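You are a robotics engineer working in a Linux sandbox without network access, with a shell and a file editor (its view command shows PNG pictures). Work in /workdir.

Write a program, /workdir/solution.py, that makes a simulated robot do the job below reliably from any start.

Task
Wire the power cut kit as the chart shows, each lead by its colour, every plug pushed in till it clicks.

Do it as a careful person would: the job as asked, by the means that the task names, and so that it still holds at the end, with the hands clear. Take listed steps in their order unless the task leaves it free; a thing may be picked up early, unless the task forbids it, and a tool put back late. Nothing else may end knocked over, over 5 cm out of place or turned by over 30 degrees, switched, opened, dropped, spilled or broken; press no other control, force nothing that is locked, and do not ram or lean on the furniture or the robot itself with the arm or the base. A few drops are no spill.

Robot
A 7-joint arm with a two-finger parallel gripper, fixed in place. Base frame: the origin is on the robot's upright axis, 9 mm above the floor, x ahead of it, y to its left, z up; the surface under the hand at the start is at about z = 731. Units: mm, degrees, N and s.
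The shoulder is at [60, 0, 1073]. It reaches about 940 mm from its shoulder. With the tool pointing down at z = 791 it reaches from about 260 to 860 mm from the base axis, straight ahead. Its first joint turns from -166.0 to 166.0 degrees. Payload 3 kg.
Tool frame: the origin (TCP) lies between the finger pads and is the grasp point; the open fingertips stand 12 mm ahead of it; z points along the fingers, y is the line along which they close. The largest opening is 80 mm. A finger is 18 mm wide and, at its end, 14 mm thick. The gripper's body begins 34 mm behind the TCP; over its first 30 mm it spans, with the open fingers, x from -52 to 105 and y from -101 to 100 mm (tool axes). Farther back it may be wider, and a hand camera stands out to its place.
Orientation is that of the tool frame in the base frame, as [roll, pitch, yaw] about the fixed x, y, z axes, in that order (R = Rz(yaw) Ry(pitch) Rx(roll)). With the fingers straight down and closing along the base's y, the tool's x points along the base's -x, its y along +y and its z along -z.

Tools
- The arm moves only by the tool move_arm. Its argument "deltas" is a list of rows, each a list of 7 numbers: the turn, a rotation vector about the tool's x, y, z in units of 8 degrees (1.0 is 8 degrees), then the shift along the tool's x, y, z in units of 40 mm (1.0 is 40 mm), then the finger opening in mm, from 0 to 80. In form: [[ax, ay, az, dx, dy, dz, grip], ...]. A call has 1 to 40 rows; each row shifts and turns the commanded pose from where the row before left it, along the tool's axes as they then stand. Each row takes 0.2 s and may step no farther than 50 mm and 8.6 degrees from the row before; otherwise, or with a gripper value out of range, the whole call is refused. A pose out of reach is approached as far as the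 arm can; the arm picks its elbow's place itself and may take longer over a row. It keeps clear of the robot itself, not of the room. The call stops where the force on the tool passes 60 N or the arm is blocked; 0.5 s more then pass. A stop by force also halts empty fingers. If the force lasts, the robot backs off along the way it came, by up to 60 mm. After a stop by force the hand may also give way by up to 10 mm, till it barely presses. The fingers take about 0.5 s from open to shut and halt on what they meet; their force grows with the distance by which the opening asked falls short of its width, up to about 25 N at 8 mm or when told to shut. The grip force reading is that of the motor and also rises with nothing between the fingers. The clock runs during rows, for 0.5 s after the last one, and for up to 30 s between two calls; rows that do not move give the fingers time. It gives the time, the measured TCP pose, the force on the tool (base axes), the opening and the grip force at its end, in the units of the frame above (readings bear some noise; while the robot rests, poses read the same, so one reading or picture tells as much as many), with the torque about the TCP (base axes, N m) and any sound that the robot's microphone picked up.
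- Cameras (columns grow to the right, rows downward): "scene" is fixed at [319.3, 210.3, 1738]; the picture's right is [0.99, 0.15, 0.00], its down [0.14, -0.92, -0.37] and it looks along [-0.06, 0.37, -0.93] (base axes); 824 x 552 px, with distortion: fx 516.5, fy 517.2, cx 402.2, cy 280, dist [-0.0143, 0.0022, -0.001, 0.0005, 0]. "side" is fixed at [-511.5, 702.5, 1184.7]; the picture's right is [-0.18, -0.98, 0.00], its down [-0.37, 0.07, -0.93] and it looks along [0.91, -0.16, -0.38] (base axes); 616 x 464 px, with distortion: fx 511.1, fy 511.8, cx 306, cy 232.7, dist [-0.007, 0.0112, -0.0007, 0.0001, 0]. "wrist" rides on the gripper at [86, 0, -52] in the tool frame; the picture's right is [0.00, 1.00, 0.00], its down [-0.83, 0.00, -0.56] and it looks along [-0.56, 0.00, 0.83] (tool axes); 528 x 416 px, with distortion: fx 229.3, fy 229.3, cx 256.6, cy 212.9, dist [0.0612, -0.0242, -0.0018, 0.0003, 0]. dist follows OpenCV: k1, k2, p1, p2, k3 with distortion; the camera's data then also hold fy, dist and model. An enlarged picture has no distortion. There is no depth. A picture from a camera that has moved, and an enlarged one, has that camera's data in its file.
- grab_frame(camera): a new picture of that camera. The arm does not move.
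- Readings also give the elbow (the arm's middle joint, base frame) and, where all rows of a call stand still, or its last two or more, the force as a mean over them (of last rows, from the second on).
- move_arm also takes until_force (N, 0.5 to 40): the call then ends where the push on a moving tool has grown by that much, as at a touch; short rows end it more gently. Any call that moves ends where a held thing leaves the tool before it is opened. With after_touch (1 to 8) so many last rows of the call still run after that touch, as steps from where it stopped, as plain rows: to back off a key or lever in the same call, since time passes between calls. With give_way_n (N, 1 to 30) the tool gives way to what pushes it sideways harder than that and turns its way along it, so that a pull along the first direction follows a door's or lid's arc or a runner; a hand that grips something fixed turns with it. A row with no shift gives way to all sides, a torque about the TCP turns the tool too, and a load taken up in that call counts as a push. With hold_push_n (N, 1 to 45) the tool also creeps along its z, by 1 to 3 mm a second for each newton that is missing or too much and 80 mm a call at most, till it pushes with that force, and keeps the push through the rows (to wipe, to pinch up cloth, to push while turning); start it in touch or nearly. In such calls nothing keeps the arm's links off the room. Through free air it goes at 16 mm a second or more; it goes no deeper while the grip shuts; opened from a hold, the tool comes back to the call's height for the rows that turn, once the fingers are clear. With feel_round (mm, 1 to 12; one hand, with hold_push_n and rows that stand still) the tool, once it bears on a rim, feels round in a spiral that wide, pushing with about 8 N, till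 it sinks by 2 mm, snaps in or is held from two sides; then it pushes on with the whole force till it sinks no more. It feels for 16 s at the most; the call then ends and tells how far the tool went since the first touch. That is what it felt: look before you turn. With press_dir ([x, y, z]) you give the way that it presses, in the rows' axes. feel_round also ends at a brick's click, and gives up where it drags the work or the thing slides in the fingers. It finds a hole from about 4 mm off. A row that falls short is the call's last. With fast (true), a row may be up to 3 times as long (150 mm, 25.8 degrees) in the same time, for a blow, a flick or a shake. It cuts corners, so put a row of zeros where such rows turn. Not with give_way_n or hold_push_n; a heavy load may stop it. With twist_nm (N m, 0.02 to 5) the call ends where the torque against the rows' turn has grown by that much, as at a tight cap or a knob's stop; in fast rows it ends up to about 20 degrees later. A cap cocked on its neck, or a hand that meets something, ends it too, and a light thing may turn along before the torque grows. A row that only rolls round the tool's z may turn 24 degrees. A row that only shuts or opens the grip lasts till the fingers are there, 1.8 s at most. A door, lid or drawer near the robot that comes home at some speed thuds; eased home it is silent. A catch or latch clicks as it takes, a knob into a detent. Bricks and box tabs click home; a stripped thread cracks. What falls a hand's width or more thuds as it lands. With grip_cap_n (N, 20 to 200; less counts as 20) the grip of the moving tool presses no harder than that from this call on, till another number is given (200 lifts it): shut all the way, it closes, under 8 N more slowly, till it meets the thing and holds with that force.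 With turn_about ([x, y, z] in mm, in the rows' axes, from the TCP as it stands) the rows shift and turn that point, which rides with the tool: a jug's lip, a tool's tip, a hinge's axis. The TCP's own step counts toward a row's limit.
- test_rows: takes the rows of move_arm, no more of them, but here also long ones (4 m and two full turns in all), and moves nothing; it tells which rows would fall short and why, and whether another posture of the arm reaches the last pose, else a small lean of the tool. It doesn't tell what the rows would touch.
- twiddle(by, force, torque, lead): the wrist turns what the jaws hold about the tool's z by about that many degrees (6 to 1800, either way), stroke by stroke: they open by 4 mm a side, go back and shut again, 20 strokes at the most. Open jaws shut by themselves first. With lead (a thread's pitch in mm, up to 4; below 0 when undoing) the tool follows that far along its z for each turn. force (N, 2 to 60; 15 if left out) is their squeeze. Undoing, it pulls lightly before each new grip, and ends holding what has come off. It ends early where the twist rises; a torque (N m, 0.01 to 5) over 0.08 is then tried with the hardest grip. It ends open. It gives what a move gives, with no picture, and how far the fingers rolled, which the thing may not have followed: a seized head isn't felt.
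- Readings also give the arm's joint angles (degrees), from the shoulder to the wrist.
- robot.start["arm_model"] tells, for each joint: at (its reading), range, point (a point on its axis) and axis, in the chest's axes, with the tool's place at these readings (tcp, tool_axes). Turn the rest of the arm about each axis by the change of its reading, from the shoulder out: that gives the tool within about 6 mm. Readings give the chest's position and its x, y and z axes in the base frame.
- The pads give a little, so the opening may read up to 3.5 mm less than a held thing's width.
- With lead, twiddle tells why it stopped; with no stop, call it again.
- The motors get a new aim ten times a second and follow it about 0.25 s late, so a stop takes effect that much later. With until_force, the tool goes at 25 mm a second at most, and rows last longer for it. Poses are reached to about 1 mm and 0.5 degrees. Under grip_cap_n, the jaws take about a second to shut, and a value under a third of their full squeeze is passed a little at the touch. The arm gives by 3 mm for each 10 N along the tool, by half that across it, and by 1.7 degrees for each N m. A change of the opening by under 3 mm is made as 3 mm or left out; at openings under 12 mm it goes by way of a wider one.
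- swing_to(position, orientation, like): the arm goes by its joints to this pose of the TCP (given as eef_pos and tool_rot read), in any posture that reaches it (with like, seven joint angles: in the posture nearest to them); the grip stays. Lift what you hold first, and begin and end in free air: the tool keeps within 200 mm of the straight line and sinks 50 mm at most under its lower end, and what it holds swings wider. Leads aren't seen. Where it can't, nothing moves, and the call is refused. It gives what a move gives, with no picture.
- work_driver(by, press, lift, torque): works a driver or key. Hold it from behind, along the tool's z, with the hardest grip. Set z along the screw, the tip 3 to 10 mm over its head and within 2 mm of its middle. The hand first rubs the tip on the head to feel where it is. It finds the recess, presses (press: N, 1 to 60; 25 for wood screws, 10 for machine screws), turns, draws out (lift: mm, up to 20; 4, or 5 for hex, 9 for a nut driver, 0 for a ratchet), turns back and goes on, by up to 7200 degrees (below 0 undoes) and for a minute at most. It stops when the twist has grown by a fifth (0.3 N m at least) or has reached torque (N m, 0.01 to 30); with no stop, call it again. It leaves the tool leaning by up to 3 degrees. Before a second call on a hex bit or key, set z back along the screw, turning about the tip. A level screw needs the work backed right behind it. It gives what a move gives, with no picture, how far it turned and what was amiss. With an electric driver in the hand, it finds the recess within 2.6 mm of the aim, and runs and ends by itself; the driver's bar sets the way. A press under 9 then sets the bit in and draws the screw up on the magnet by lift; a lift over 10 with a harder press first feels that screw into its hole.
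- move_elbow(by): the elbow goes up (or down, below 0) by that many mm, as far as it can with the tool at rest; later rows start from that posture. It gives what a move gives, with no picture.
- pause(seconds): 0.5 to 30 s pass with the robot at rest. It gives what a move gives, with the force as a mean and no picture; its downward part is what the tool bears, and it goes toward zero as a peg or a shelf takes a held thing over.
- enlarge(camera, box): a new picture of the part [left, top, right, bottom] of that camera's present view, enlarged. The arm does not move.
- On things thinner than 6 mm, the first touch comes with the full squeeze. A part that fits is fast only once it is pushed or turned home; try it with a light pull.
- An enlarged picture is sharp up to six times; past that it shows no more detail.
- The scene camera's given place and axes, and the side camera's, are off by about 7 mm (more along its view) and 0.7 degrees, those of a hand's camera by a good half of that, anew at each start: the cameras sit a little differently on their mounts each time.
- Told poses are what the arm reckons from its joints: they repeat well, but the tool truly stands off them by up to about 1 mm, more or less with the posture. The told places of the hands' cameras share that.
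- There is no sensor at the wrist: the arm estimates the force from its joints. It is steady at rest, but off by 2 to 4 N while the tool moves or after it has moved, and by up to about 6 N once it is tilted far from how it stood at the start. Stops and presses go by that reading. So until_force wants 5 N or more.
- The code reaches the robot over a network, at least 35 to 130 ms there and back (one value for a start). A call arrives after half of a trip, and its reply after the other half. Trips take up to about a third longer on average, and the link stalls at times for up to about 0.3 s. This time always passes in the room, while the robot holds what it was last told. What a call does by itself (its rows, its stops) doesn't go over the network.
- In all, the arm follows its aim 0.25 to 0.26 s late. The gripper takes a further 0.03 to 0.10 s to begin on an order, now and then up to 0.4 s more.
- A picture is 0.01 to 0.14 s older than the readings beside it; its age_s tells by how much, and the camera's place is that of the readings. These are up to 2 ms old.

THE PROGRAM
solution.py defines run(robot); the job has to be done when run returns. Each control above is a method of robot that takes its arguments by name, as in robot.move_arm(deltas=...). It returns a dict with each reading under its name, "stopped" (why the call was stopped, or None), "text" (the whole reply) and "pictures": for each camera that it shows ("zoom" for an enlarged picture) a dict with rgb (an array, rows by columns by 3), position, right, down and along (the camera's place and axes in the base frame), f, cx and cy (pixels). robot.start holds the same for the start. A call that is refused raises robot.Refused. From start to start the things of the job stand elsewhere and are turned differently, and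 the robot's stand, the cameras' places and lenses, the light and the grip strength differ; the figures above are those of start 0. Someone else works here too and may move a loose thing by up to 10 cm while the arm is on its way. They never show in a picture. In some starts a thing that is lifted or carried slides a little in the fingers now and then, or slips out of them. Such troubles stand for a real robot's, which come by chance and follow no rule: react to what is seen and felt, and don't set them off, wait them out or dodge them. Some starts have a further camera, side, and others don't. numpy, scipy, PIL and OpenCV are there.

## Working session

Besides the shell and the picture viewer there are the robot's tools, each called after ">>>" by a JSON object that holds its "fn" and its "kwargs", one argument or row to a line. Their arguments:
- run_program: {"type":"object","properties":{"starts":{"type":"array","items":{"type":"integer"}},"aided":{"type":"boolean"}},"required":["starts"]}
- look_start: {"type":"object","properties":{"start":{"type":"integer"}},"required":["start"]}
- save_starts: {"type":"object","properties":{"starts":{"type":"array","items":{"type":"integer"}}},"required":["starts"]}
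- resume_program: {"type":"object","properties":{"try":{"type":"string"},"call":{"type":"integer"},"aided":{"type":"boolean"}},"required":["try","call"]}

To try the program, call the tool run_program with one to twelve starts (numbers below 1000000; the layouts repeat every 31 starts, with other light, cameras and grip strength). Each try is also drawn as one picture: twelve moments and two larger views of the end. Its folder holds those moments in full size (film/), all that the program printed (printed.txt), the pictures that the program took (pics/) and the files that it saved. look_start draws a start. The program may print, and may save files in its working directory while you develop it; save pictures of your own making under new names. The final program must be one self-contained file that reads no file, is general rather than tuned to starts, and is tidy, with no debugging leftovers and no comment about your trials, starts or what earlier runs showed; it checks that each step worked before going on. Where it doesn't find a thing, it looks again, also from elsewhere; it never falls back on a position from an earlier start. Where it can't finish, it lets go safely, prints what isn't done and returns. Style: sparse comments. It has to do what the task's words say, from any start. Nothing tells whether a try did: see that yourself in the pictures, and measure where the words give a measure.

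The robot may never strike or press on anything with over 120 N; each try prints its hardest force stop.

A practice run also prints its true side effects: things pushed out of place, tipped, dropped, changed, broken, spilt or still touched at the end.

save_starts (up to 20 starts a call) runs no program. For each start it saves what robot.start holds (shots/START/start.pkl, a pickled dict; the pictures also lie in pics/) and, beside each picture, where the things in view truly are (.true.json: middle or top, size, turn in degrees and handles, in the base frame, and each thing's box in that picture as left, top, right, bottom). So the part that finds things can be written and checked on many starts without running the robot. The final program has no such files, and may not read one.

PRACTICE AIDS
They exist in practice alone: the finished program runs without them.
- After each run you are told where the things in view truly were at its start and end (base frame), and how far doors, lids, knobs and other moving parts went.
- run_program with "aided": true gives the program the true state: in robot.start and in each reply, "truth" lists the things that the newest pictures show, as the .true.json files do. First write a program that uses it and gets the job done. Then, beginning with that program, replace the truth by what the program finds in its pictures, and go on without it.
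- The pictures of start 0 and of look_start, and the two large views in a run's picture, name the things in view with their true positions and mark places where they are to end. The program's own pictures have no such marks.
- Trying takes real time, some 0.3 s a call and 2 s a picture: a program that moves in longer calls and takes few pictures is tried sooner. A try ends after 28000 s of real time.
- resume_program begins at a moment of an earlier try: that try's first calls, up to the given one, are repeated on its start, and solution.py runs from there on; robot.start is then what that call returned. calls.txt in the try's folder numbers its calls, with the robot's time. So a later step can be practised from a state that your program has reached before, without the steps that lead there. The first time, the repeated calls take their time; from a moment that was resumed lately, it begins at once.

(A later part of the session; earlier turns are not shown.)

View /workdir/v/a.jpg

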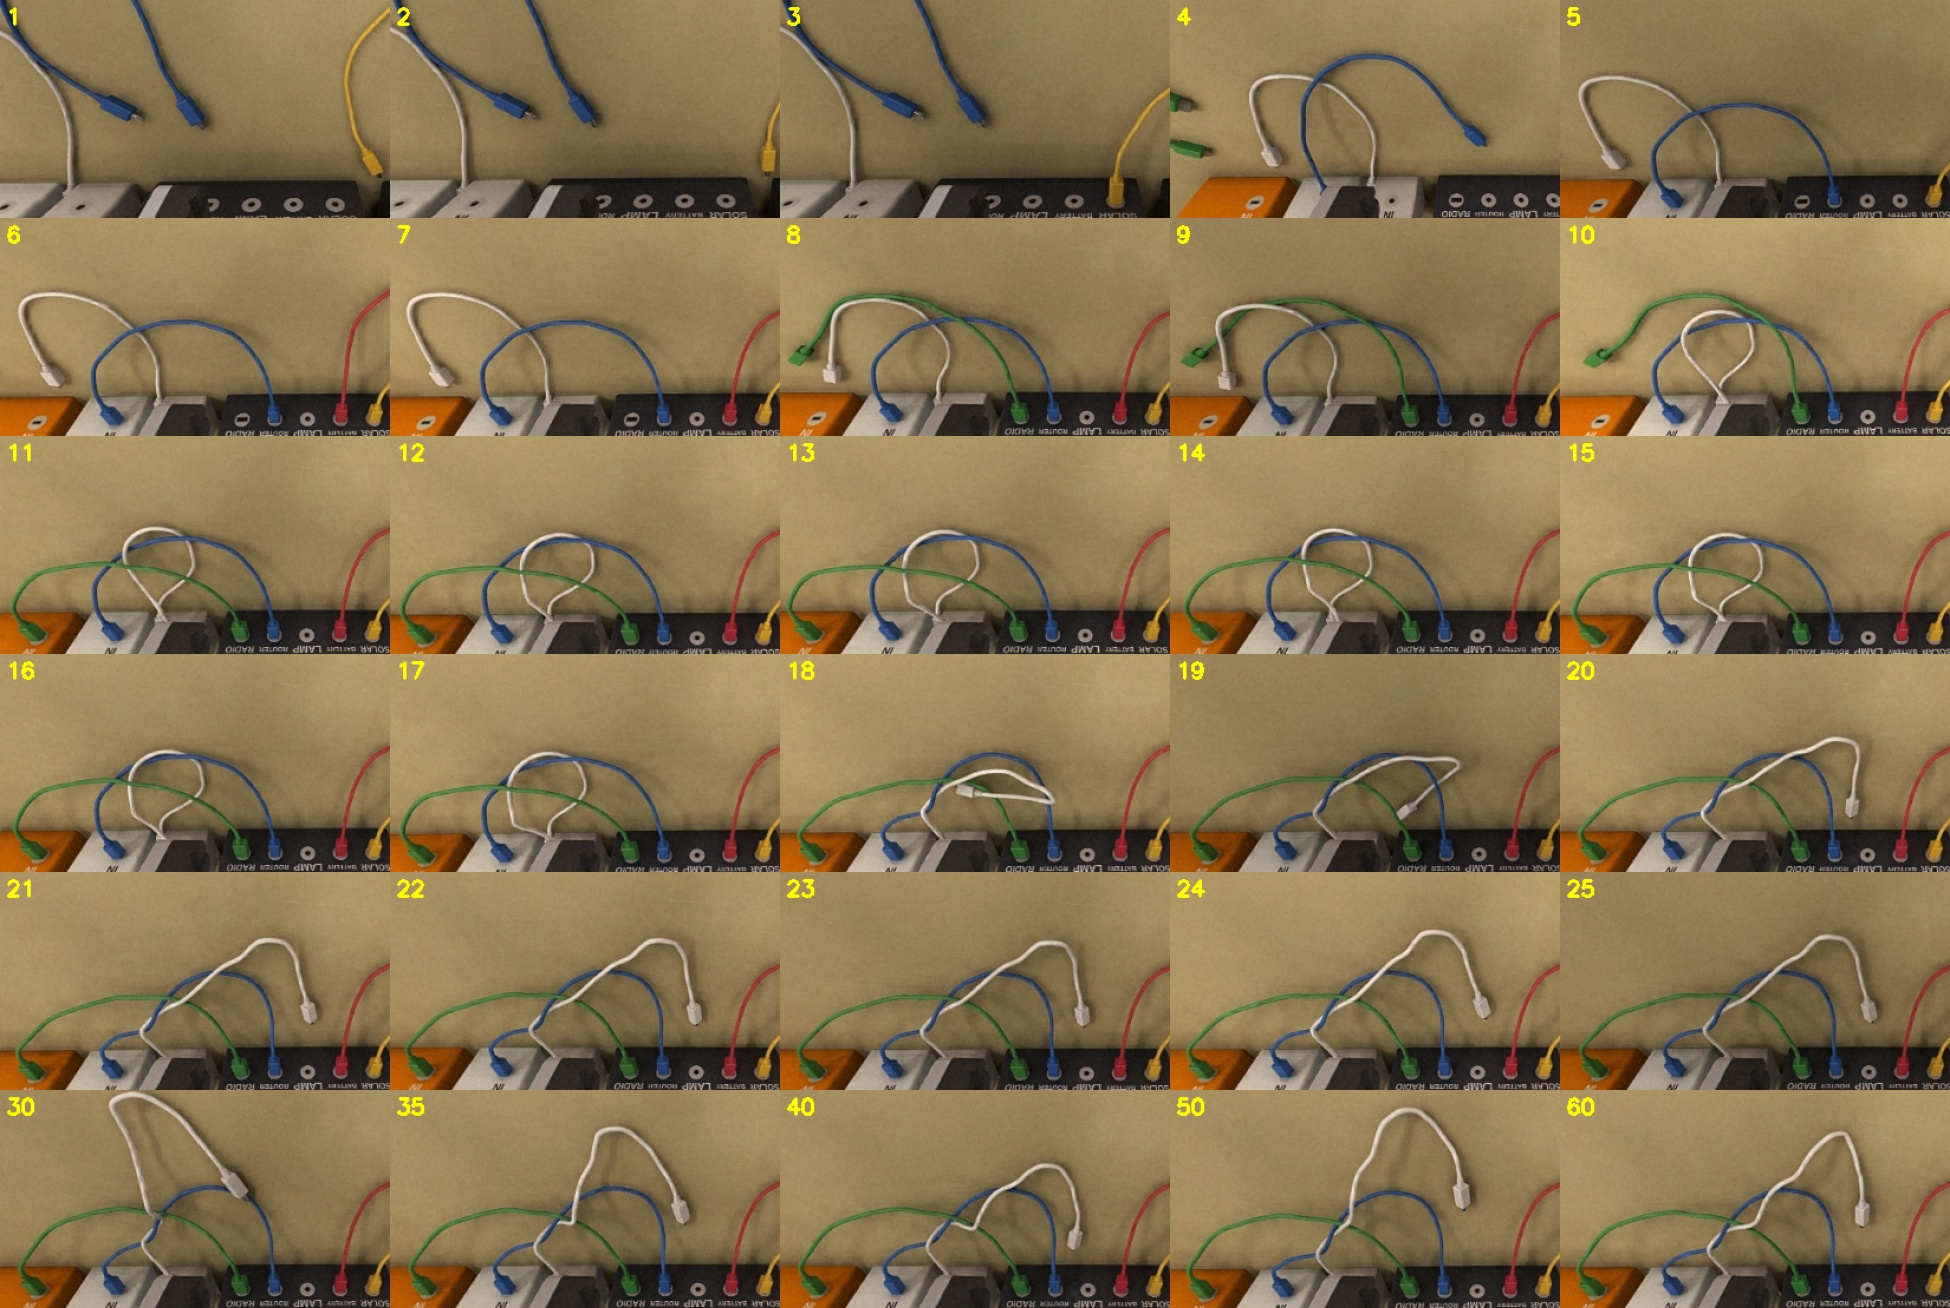

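```bash
cd /workdir && ls && cat src/a_core.py && cat src/e_job.py
```

```text
__pycache__
base.py
build.sh
calls.py
cam.py
ed.py
exp_head.py
geo.py
maps.py
mkexp.py
mont.py
off.py
pics
pokes.py
pushes.py
replay.py
runs
seg.sh
seq.py
shots
solution.py
src
start0
summ.py
t1.py
t10.py
t11.py
t12.py
t13.py
t14.py
t15.py
t16.py
t17.py
t18.py
t19.py
t2.py
t20.py
t3.py
t4.py
t5.py
t6.py
t7.py
t8.py
t9.py
v
"""Wires the power cut kit: five leads, each from its hub socket to its device.

Places are given in the kit's frame: the origin is on the table under the hub's middle
socket, x runs to the right along the devices' fronts, y into them and z up.
"""
from collections import Counter
from dataclasses import dataclass, replace
from functools import cached_property
from itertools import combinations, permutations

import cv2
import numpy as np
from scipy import ndimage
from scipy.optimize import least_squares
from scipy.sparse.csgraph import dijkstra
from scipy.spatial import cKDTree
from scipy.spatial.transform import Rotation

X, Y, Z = np.eye(3)

SOCKETS = ("solar panel", "battery pack", "hub solar", "hub battery", "hub lamp",
           "hub router", "hub radio", "standby lamp", "router", "weather radio")
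# Each lead's left and right socket.
CHART = {
    "yellow": ("solar panel", "hub solar"),
    "red": ("battery pack", "hub battery"),
    "white": ("hub lamp", "standby lamp"),
    "blue": ("hub router", "router"),
    "green": ("hub radio", "weather radio"),
}
COLOURS = tuple(CHART)

ROUGH_TABLE = 740.0
SOCKET_HEIGHT = 39.0
HUB_PITCH = 42.0
PAD_CORNER = np.array([8.8, 8.8, -5.0])
TABLE_EDGE = -215.0
PLUG_SIZE = (12.6, 25.0, 11.5)
TILT = 29.0
FINGER_DROP = 13.9
YAW_RANGE = (-110, 200)
HOVER = 85.0
CLEAR = 220.0
PARK = (0.0, -230.0, 250.0)
GUARD = 9
SNAG = 14
PUSH = 34
HARDEST_PUSH = 44
STIFFNESS = 3.0
SAG = 1.3
# Where to try for a socket: toward the lead's other end, and upward.
SEARCH = ((0.4, 0.2), (0.7, 2.2), (1.7, 0), (0, -2.4), (-1.3, 0.5), (0.5, -4.8), (0, 4.8), (2.8, 1), (-2.8, 1))
# Pitch and yaw by which a plug that sticks halfway is rocked.
ROCKING = ((0, 0), (4, 0), (8, 0), (0, 0), (-4, 0), (-8, 0), (0, 3), (0, -3), (11, 0), (0, 0))
MOST_STEPS = 60
SHORTEST_CORD = 305.0
WIDE_PLUG = 14.2


class Trouble(Exception):
    """A step did not work."""


class Slip(Exception):
    """What was held has left the fingers."""


def unit(v):
    v = np.asarray(v, float)
    return v / np.maximum(np.linalg.norm(v, axis=-1, keepdims=True), 1e-9)


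def norm(v):
    return np.linalg.norm(v, axis=-1)


def turn(axis, degrees):
    return Rotation.from_rotvec(np.multiply.outer(np.radians(degrees), axis)).as_matrix()


def wrap(degrees, period=360):
    return (degrees + period / 2) % period - period / 2


def heading(v):
    return float(np.degrees(np.arctan2(-v[0], v[1])))


def hand(yaw=0.0, tilt=0.0, roll=0.0):
    """Tool axes facing y with the camera behind, the fingertips tilted forward."""
    return turn(Z, yaw) @ turn(Y, roll) @ turn(X, tilt) @ np.c_[-Y, -X, -Z]


def lattice(*steps):
    return np.stack(np.meshgrid(*steps, indexing="ij"), -1).reshape(-1, len(steps))


def meet(place, rays, axis, level):
    """Where rays from that place meet the plane on which that coordinate equals level."""
    return place + rays * ((level - place[axis]) / (rays[..., axis, None] + 1e-9))


def sample(image, uv, outside=0.0):
    uv = np.asarray(uv, np.float32)
    flat = uv.reshape(-1, 2)
    padded = np.pad(flat, ((0, 512 - len(flat) % 512), (0, 0))).reshape(-1, 512, 2)
    got = cv2.remap(image, padded, None, cv2.INTER_LINEAR, borderValue=(outside,) * 4)
    return got.reshape(-1, *image.shape[2:])[:len(flat)].reshape(uv.shape[:-1] + image.shape[2:])


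class View:
    """A picture and the place it was taken from."""

    def __init__(self, picture):
        self.rgb = picture["rgb"]
        self.told_place = np.array(picture["position"], float)
        axes = np.c_[picture["right"], picture["down"], picture["along"]]
        self.told_axes = Rotation.from_matrix(axes).as_matrix()
        self.place, self.axes = self.told_place, self.told_axes
        self.focal = np.array([picture["f"], picture.get("fy", picture["f"])], float)
        self.centre = np.array([picture["cx"], picture["cy"]], float)
        self.dist = np.array(picture.get("dist", np.zeros(5)), float)

    def settle(self, mount, origin, axes):
        """Corrects the pose by the mount's error and puts it into the given frame."""
        self.place = (self.told_place + self.told_axes @ mount[:3] - origin) @ axes
        self.axes = axes.T @ self.told_axes @ turn(mount[3:], 1)
        return self

    def project(self, points):
        q = (np.asarray(points) - self.place) @ self.axes
        depth = np.maximum(q[..., 2], 1.0)
        x, y = q[..., 0] / depth, q[..., 1] / depth
        k1, k2, p1, p2, k3 = self.dist
        r2 = np.minimum(x * x + y * y, 2.4)
        gain = 1 + r2 * (k1 + r2 * (k2 + r2 * k3))
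        u = x * gain + 2 * p1 * x * y + p2 * (r2 + 2 * x * x)
        v = y * gain + 2 * p2 * x * y + p1 * (r2 + 2 * y * y)
        return np.stack([u, v], -1) * self.focal + self.centre

    def rays(self, uv):
        uv = np.asarray(uv, float)
        plain = ((uv - self.centre) / self.focal).reshape(-1, 1, 2)
        q = cv2.undistortPoints(plain, np.eye(3), self.dist).reshape(uv.shape)
        return unit(q @ self.axes[:, :2].T + self.axes[:, 2])

    def hit(self, uv, axis, level):
        return meet(self.place, self.rays(uv), axis, level)

    def shows(self, uv, margin=0):
        return np.all((uv >= margin) & (uv <= np.array(self.rgb.shape[1::-1]) - 1 - margin), -1)


class Arm:
    """The robot, driven in a frame of choice."""

    def __init__(self, robot):
        self.robot = robot
        self.origin, self.axes = np.zeros(3), np.eye(3)
        self.mount = np.zeros(6)
        self.grip = 80.0
        self.reading = robot.start
        self.clicks = self.pops = 0
        self.aim = self.pose
        self.wide = View(robot.start["pictures"]["wrist"])
        self.mountings = []
        self.note_mounting(self.wide)

    def note_mounting(self, view):
        axes = self.axes @ self.pose[1]
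        self.mountings.append(np.c_[axes.T @ view.told_axes,
                                    (view.told_place - self.reading["eef_pos"]) @ axes])

    def camera(self, place=np.zeros(3), axes=np.eye(3), mount=None):
        """The wrist camera as it would stand with the tool at that pose."""
        mean = np.mean(self.mountings, 0)
        self.wide.told_place, self.wide.told_axes = place + axes @ mean[:, 3], axes @ mean[:, :3]
        return self.wide.settle(self.mount if mount is None else mount, np.zeros(3), np.eye(3))

    def reframe(self, origin, axes):
        self.aim = (self.aim[0] - origin) @ axes, axes.T @ self.aim[1]
        self.origin, self.axes = self.origin + self.axes @ origin, self.axes @ axes

    @property
    def pose(self):
        axes = Rotation.from_euler("xyz", self.reading["tool_rot"], degrees=True).as_matrix()
        return (np.array(self.reading["eef_pos"]) - self.origin) @ self.axes, self.axes.T @ axes

    @property
    def force(self):
        return np.array(self.reading["force"]) @ self.axes

    @property
    def opening(self):
        return self.reading["opening"]

    def send(self, rows, **options):
        self.reading = self.robot.move_arm(deltas=rows, **options)
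        sounds = " ".join(line for line in self.reading["text"].splitlines() if line.startswith("heard"))
        self.clicks += "snap" in sounds or "click" in sounds
        self.pops += sounds.count("pop")

    def rows(self, poses, step=40.0, swing=8.0):
        rows, (place, axes) = [], self.aim
        for goal, goal_axes in poses:
            spin = Rotation.from_matrix(axes.T @ goal_axes).as_rotvec(degrees=True)
            shift = np.asarray(goal, float) - place
            n = int(max(norm(shift) / step, norm(spin) / swing)) + 1
            for i in range(n):
                local = shift @ (axes @ turn(spin, i / n))
                rows.append([float(v) for v in (*spin / n / 8, *local / n / 40, self.grip)])
            place, axes = place + shift, goal_axes
        return rows

    def move(self, *poses, step=40.0, swing=8.0, **options):
        """Goes through the poses in straight lines; False if the arm was stopped or fell short."""
        rows = self.rows(poses, step, swing)
        for i in range(0, len(rows), 40):
            self.send(rows[i:i + 40], **options)
            if self.reading["stopped"] or self.fell_short:
                self.aim = self.pose
                return False
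        self.aim = np.asarray(poses[-1][0], float), poses[-1][1]
        if norm(self.force) < 6 and norm(self.aim[0] - self.pose[0]) > 3:
            self.aim = self.pose
        return True

    @property
    def fell_short(self):
        return "out of reach" in self.reading["text"]

    def shift(self, by, **options):
        return self.move((self.aim[0] + by, self.aim[1]), **options)

    def from_base(self, place):
        return (place + self.origin @ self.axes) * [1, 1, 0]

    def reaches(self, poses):
        """Whether the arm can follow these poses without ending at full stretch."""
        place, axes = poses[-1]
        rows = self.rows(poses + [(place + 20 * unit(self.from_base(place)), axes)], 99, 40)[:40]
        return "every row is in reach" in self.robot.test_rows(deltas=rows)["text"]

    @property
    def joints(self):
        return self.reading["joint angles"]

    def joint_axis(self, index):
        model, spin = self.robot.start["arm_model"], np.eye(3)
        for axis, at, angle in zip(model["axis"][:index], model["at"], self.joints):
            spin = spin @ turn(np.array(axis), angle - at)
        return spin @ model["axis"][index] @ self.axes

    @property
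    def wrist_awry(self):
        return abs(self.joints[4]) > 80 or self.joints[5] < -3

    def right_wrist(self):
        """Turns the tool about its TCP till the wrist is well away from flipping over."""
        for _ in range(12):
            (place, axes), (roll, bend) = self.aim, self.joints[4:6]
            spin = turn(self.joint_axis(5), 10) if bend < 3 else turn(self.joint_axis(4), -25 * np.sign(roll))
            lean = Rotation.from_rotvec(np.cross(axes[:, 2], spin @ axes[:, 2])).as_matrix()
            if not self.move((place, lean @ axes), until_force=SNAG) or not self.wrist_awry:
                return

    @property
    def wound_up(self):
        return abs(self.joints[2]) > 65 or abs(self.joints[4]) > 120

    def unwind(self):
        """Takes the twist out of the arm, ending at the same upright tool pose."""
        like = list(self.robot.start["joint angles"])
        bearing = heading(self.reading["eef_pos"])
        like[0] = bearing + 90
        like[6] = wrap(bearing - heading(self.axes @ self.pose[1][:, 1]) + 135) - 45
        try:
            self.reading = self.robot.swing_to(position=self.reading["eef_pos"],
                                               orientation=self.reading["tool_rot"], like=like)
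        except self.robot.Refused:
            print("the arm could not change its posture")
        self.aim = self.pose

    def settle(self, place, axes):
        """Goes to a pose in free air, and corrects what is left over."""
        self.move((place, axes), step=8)
        for _ in range(2):
            self.aim = (place + self.pose[0]) / 2, Rotation.from_matrix([axes, self.pose[1]]).mean().as_matrix()
            self.move((place, axes), step=8)

    def ease(self):
        """Takes a push along y off."""
        for _ in range(4):
            if self.force[1] < -6:
                self.shift(0.2 * (self.force[1] + 2) * Y)

        self.grip = float(np.clip(opening, 0, 80))
        self.send([[0, 0, 0, 0, 0, 0, self.grip]])

    def look(self, at=None, zoom=1.0):
        """A wrist picture, whole or enlarged about a point."""
        if at is None:
            view = View(self.robot.grab_frame(camera="wrist")["pictures"]["wrist"])
            self.note_mounting(view)
        else:
            size = np.array(self.wide.rgb.shape[1::-1])
            half = size / zoom / 2
            middle = np.clip(self.camera(*self.pose).project(at), half, size - half)
            box = [int(v) for v in (*(middle - half), *(middle + half))]
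            view = View(self.robot.enlarge(camera="wrist", box=box)["pictures"]["zoom"])
        return view.settle(self.mount, self.origin, self.axes)


# ---------------------------------------------------------------- the job

class Job:
    def __init__(self, robot):
        self.arm = Arm(robot)
        self.kit = self.bench = None
        self.seated = set()
        self.attempts = Counter()

    def route(self, place, yaw, tilt):
        """Poses up to that one which keep the hand off the devices, and upright near the base."""
        start, axes = self.arm.aim
        was = wrap(heading(axes[:, 1]) - 135) + 45, np.degrees(np.arcsin(-axes[2, 0]))
        steps = int(max(norm(place - start) / 45, np.hypot(yaw - was[0], tilt - was[1]) / 7.5)) + 2
        poses = []
        for *between, y, t in np.linspace([*start, *was], [*place, yaw, tilt], steps)[1:-1]:
            t = min(t, (norm(self.arm.from_base(between)) - 380) / 9)
            between[1] = min(between[1], -hand_front(hand(y, t)) - 18)
            poses.append((between, hand(y, t)))
        return poses + [(place, hand(yaw, tilt))]

    def travel(self, place, yaw, tilt, **options):
        arm = self.arm
        for _ in range(2):
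            if arm.wrist_awry and arm.aim[0][2] > 50:
                arm.shift(min(-110 - arm.aim[0][1], 0) * Y, until_force=SNAG)
                arm.right_wrist()
            arrived = arm.move(*self.route(np.array(place, float), yaw, tilt), step=48, **options)
            if not arm.fell_short:
                break
        return arrived

    def look(self, at=None, zoom=1.0):
        return paint(self.arm.look(at, zoom), self.arm.camera(), self.arm.opening, self.kit)

    def unwind(self):
        if self.arm.wound_up or self.arm.fell_short:
            self.arm.shift((PARK[2] - self.arm.aim[0][2]) * Z)
            self.travel(PARK, 0, 0)
            self.arm.unwind()

    def sweep(self, reach, shift):
        """Pictures of the table along the devices, from two rows of stands."""
        stands = [(x, -115, 170, -10) if (i + shift) % 2 and abs(x) < 400 else (x, -215, 165, 8)
                  for i, x in enumerate(np.linspace(-reach, reach, round(reach / 53) + 1))]
        self.arm.grip = 80.0
        views = []
        for x, y, z, tilt in stands[::1 if self.arm.aim[0][0] < 0 else -1]:
            while abs(x) > 350 and not self.arm.reaches(self.route(np.array([x, y, z]), 0, tilt)):
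                x *= 0.93
            if not self.travel((x, y, z), 0, tilt):
                self.unwind()
                self.travel((x, y, z), 0, tilt)
            views.append(self.look())
        return views

    def survey(self, thorough=False):
        """Looks at the leads, and from further stands if a plug has gone out of sight."""
        known = self.bench.hidden if self.bench else set()
        self.bench = None
        self.bench = Bench(self.sweep(430, 0), self.kit, self.seated)
        if thorough or self.bench.hidden - known or len(self.bench.plugs) < len(SOCKETS):
            self.bench = Bench(self.bench.views + self.sweep(490, 1), self.kit, self.seated)
        self.unwind()

    def touch_table(self):
        """Feels for the table in an open place and makes it the frame's z = 0."""
        arm = self.arm
        things = np.concatenate([*self.bench.cords.values(), [p.place for p in self.bench.loose.values()] + [Y]])
        spots = lattice(np.arange(-300, 301, 10), np.arange(-150, -49, 10), [0])
        merits = np.minimum(cKDTree(things).query(spots)[0], 55) - 0.03 * abs(spots[:, 0])
        arm.grip = 14.0
        for _ in range(3):
            spot = spots[merits.argmax()]
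            merits[norm(spots - spot) < 50] -= 99
            self.travel(spot + 70 * Z, 0, 20)
            if arm.shift(-48 * Z, until_force=GUARD) and not arm.shift(-16 * Z, step=0.8, until_force=6):
                level = arm.pose[0][2] - FINGER_DROP
                arm.reframe(level * Z, np.eye(3))
                self.kit.sockets = {name: place - level * Z for name, place in self.kit.sockets.items()}
                arm.shift(70 * Z)
                views = [view.settle(arm.mount, arm.origin, arm.axes) for view in self.bench.views]
                self.bench = Bench(views, self.kit, self.seated)
                return
            arm.shift(70 * Z)
        raise Trouble("the table was not felt")

    def choose(self):
        """The best next action that the arm can reach."""
        orders, choices = lead_costs(self.bench), []
        for name, plug in self.bench.loose.items():
            near = Surroundings(self.bench, name)
            for cost, kind, grip, rest in near.choices():
                cost += orders[plug.colour] + end_cost(near) + 70 * self.attempts[name, kind]
                choices.append((cost, name, kind, near, grip, rest))
        for _, name, kind, near, grip, rest in sorted(choices, key=lambda c: c[0])[:80]:
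            if self.arm.reaches(self.route(grip.place, grip.yaw, grip.tilt)):
                self.attempts[name, kind] += 1
                return name, near, grip, rest
        raise Trouble("no loose plug can be taken")

    def check_from_above(self, plug, grip):
        """A last close look: the grip, corrected by what it shows."""
        view = self.look(grip.place - 10 * Z, 2.5)
        if grip.on_cord:
            shifts = np.arange(-8, 8.1, 0.5)[:, None] * turn(Z, grip.yaw)[:, 0]
            depths, weights = within(view, plug.colour, grip.place - 9 * Z + shifts)
            if depths.max() < 0 and weights.min() > 0.9:
                raise Trouble(f"the {plug.colour} lead has moved")
            shift = shifts[depths.argmax()] * (depths.max() > 1)
        else:
            seen = fit_plug(self.bench.views + [view] * 2, plug)
            depths, weights = within(view, plug.colour, seen.points(lattice([0], (-0.5, 0, 0.5), [1])))
            shift = (seen.place - plug.place) * [1, 1, 0]
            if ((depths < 1) & (weights > 0.9)).any() or norm(shift) > 6:
                raise Trouble(f"the {plug.colour} plug has moved")
        return replace(grip, place=grip.place + shift, plug=replace(grip.plug, place=grip.plug.place + shift))

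    def take(self, plug, grip):
        arm = self.arm
        arm.grip = float(grip.opening)
        above = [*grip.place[:2], max(HOVER, grip.place[2] + 50)], grip.yaw, grip.tilt
        if not self.travel(*above) or arm.wound_up:
            self.unwind()
            if not self.travel(*above):
                raise Trouble(f"the {plug.colour} lead is out of reach")
        grip = self.check_from_above(plug, grip)
        if not arm.move((grip.place + 8 * Z, arm.aim[1]), until_force=GUARD):
            raise Trouble("the fingers met something")
        arm.aim = arm.pose
        if not arm.move((grip.place, hand(grip.yaw, grip.tilt)), step=2, until_force=GUARD):
            if arm.pose[0][2] > grip.place[2] + 1.5:
                raise Trouble("the fingers met something")
            arm.shift(0.7 * Z)
        arm.set_grip(0)
        if not (0.8 < arm.opening < 9 if grip.on_cord else 9 < arm.opening < 28):
            raise Trouble(f"the {plug.colour} lead is not between the fingers")
        return replace(grip, place=np.r_[grip.place[:2], arm.pose[0][2]])

    def carry(self, height, *stops):
        """Takes what is held, at that height, through the (place, yaw, tilt) stops."""
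        arm, width = self.arm, self.arm.opening
        free = arm.shift((height - arm.aim[0][2]) * Z, until_force=SNAG)
        for place, yaw, tilt in stops:
            free = free and self.travel([*place[:2], height], yaw, tilt, until_force=SNAG)
        if arm.opening < max(0.4 * width, 0.5):
            raise Slip("the lead slipped out of the fingers")
        if not free:
            raise Trouble("the lead caught on something")

    def lay_down(self, grip, rest):
        """Lays the lead down there, or else back where it was taken."""
        try:
            if rest is None:
                raise Trouble("there is no other place for the lead")
            self.carry(rest[3], rest[:3])
        except Trouble as trouble:
            print(trouble)
            rest = grip.place, grip.yaw, grip.tilt
            self.carry(self.arm.aim[0][2], rest)
        self.arm.shift((rest[0][2] + 1 - self.arm.aim[0][2]) * Z, until_force=GUARD)

    def let_go(self):
        """Opens and rises slowly, so that a cord that clings to a finger is felt and eased off."""
        arm = self.arm
        if arm.grip == 0:
            arm.set_grip(max(arm.opening + 8, 14))
        for _ in range(4):
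            free = arm.shift(np.minimum(-22 * arm.aim[1][:, 2], [np.inf, 0, np.inf]), until_force=GUARD)
            arm.set_grip(arm.grip + 14)
            if free:
                break
            arm.shift(12 * unit(arm.force), until_force=GUARD)
        for tug in range(GUARD, 2 * SNAG, 2):
            if arm.shift((CLEAR - arm.aim[0][2]) * (Z - 0.15 * Y), until_force=tug) or arm.fell_short:
                break

    def push_home(self, socket, seat, axes, force):
        """Feels for the socket and pushes, rocking a plug that sticks halfway; True once it clicks."""
        arm, clicks = self.arm, self.arm.clicks
        arm.settle(seat - 14 * Y, axes)
        arm.shift(13 * Y, step=1.0, until_force=6)
        touched = arm.aim[0][1]
        if arm.clicks == clicks:
            arm.shift((seat[1] + 17 - touched) * Y, step=1.0, until_force=force)
        place, lean = arm.pose[0], PUSH / STIFFNESS
        entered = place[1] > min(touched + 2, seat[1] - 4)
        for pitch, yaw in ROCKING if entered else ():
            spin = turn(X, pitch) @ turn(Z, yaw)
            if arm.clicks > clicks or not arm.move((socket + spin @ (place - socket) + lean * Y, spin @ axes),
                                                   step=2, swing=2):
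                break
            lean = min(lean + (HARDEST_PUSH + arm.force[1]) / STIFFNESS / 2, seat[1] + 19 - place[1])
        arm.ease()
        if arm.clicks == clicks:
            arm.move((place * [1, 0, 1] + (seat[1] - 15) * Y, axes), step=5)
        return arm.clicks > clicks

    def socket_for(self, name, colour):
        """The socket that takes the held plug, going by its width."""
        wide = self.arm.opening > WIDE_PLUG
        if colour == "green":
            name = CHART[colour][not wide]
        if name in self.seated or self.arm.opening > (18 if colour == "green" else WIDE_PLUG):
            raise Trouble(f"the {colour} plug sits badly in the fingers")
        return name

    def plug_in(self, name, near, grip):
        arm = self.arm
        name = self.socket_for(name, grip.plug.colour)
        seat, yaw, tilt = grip.carried(self.kit.seat(name) + SAG * Z, 0)
        self.carry(68, *[(place, yaw, tilt / 2) for place in near.detour()], (seat - 24 * Y, yaw, tilt))
        if not arm.shift(seat - 18 * Y - arm.aim[0], until_force=SNAG):
            raise Trouble(f"the way to the {name} socket is blocked")
        toward = -X if near.mate and near.mate.place[0] < seat[0] else X
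        for i, (across, rise) in enumerate(SEARCH):
            if arm.opening < 8:
                raise Slip("the plug slipped out of the fingers")
            aim = seat + across * toward + rise * Z
            if self.push_home(self.kit.sockets[name], aim, hand(yaw, tilt), min(PUSH + 3 * i, 40)):
                self.seated.add(name)
                return
        raise Trouble(f"the plug did not go into the {name} socket")

    def deliver(self, name, near, grip, rest):
        if rest is None:
            try:
                return self.plug_in(name, near, grip)
            except Trouble as trouble:
                print(trouble)
                rest = near.resting_place(grip)[1]
        self.lay_down(grip, rest)

    def step(self):
        try:
            name, near, grip, rest = self.choose()
        except Trouble:
            self.survey(thorough=True)
            name, near, grip, rest = self.choose()
        try:
            self.deliver(name, near, self.take(near.plug, grip), rest)
        except (Trouble, Slip) as trouble:
            print(trouble)
        self.let_go()

    def press_again(self, name):
        """Takes a plug that is in its socket and pushes it; True if it clicks, having been loose."""
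        arm, clicks = self.arm, self.arm.clicks
        seat = self.kit.seat(name) + [0, -13, 10]
        arm.grip = 25.0
        self.travel(seat + [0, -15, 45], 0, TILT)
        if arm.move((seat, arm.aim[1]), until_force=GUARD):
            arm.set_grip(0)
            arm.shift(22 * Y, step=1.0, until_force=40)
            arm.ease()
        self.let_go()
        return arm.clicks > clicks

    def check_sockets(self):
        """Makes sure that no plug has come out again: by sight, and by hand if a pop is left unexplained."""
        arm, empty = self.arm, set()
        arm.grip = 80.0
        for name in sorted(self.seated, key=SOCKETS.index):
            socket = self.kit.sockets[name]
            self.travel((socket[0], -95, 105), 0, 20)
            if hole_centre(arm.look(socket, 2), socket) is not None:
                empty.add(name)
        self.seated -= empty
        unexplained = arm.pops - len(empty)
        for name in sorted(self.seated, key=SOCKETS.index):
            if unexplained > 0:
                unexplained -= self.press_again(name)
        arm.pops = 0

    def run(self):
        self.kit = measure_kit(self.arm)
        try:
            self.survey()
            self.touch_table()
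            for _ in range(MOST_STEPS):
                self.step()
                if self.arm.pops or len(self.seated) == len(SOCKETS):
                    self.check_sockets()
                if len(self.seated) == len(SOCKETS):
                    break
                self.survey()
        finally:
            if self.arm.grip == 0:
                self.let_go()
            self.travel(PARK, 0, 0)


def run(robot):
    job = Job(robot)
    try:
        job.run()
    except (Trouble, robot.Refused) as trouble:
        print(trouble)
    left = [name for name in SOCKETS if name not in job.seated]
    print("Not plugged in: " + ", ".join(left) if left else "All ten plugs have clicked home.")
```

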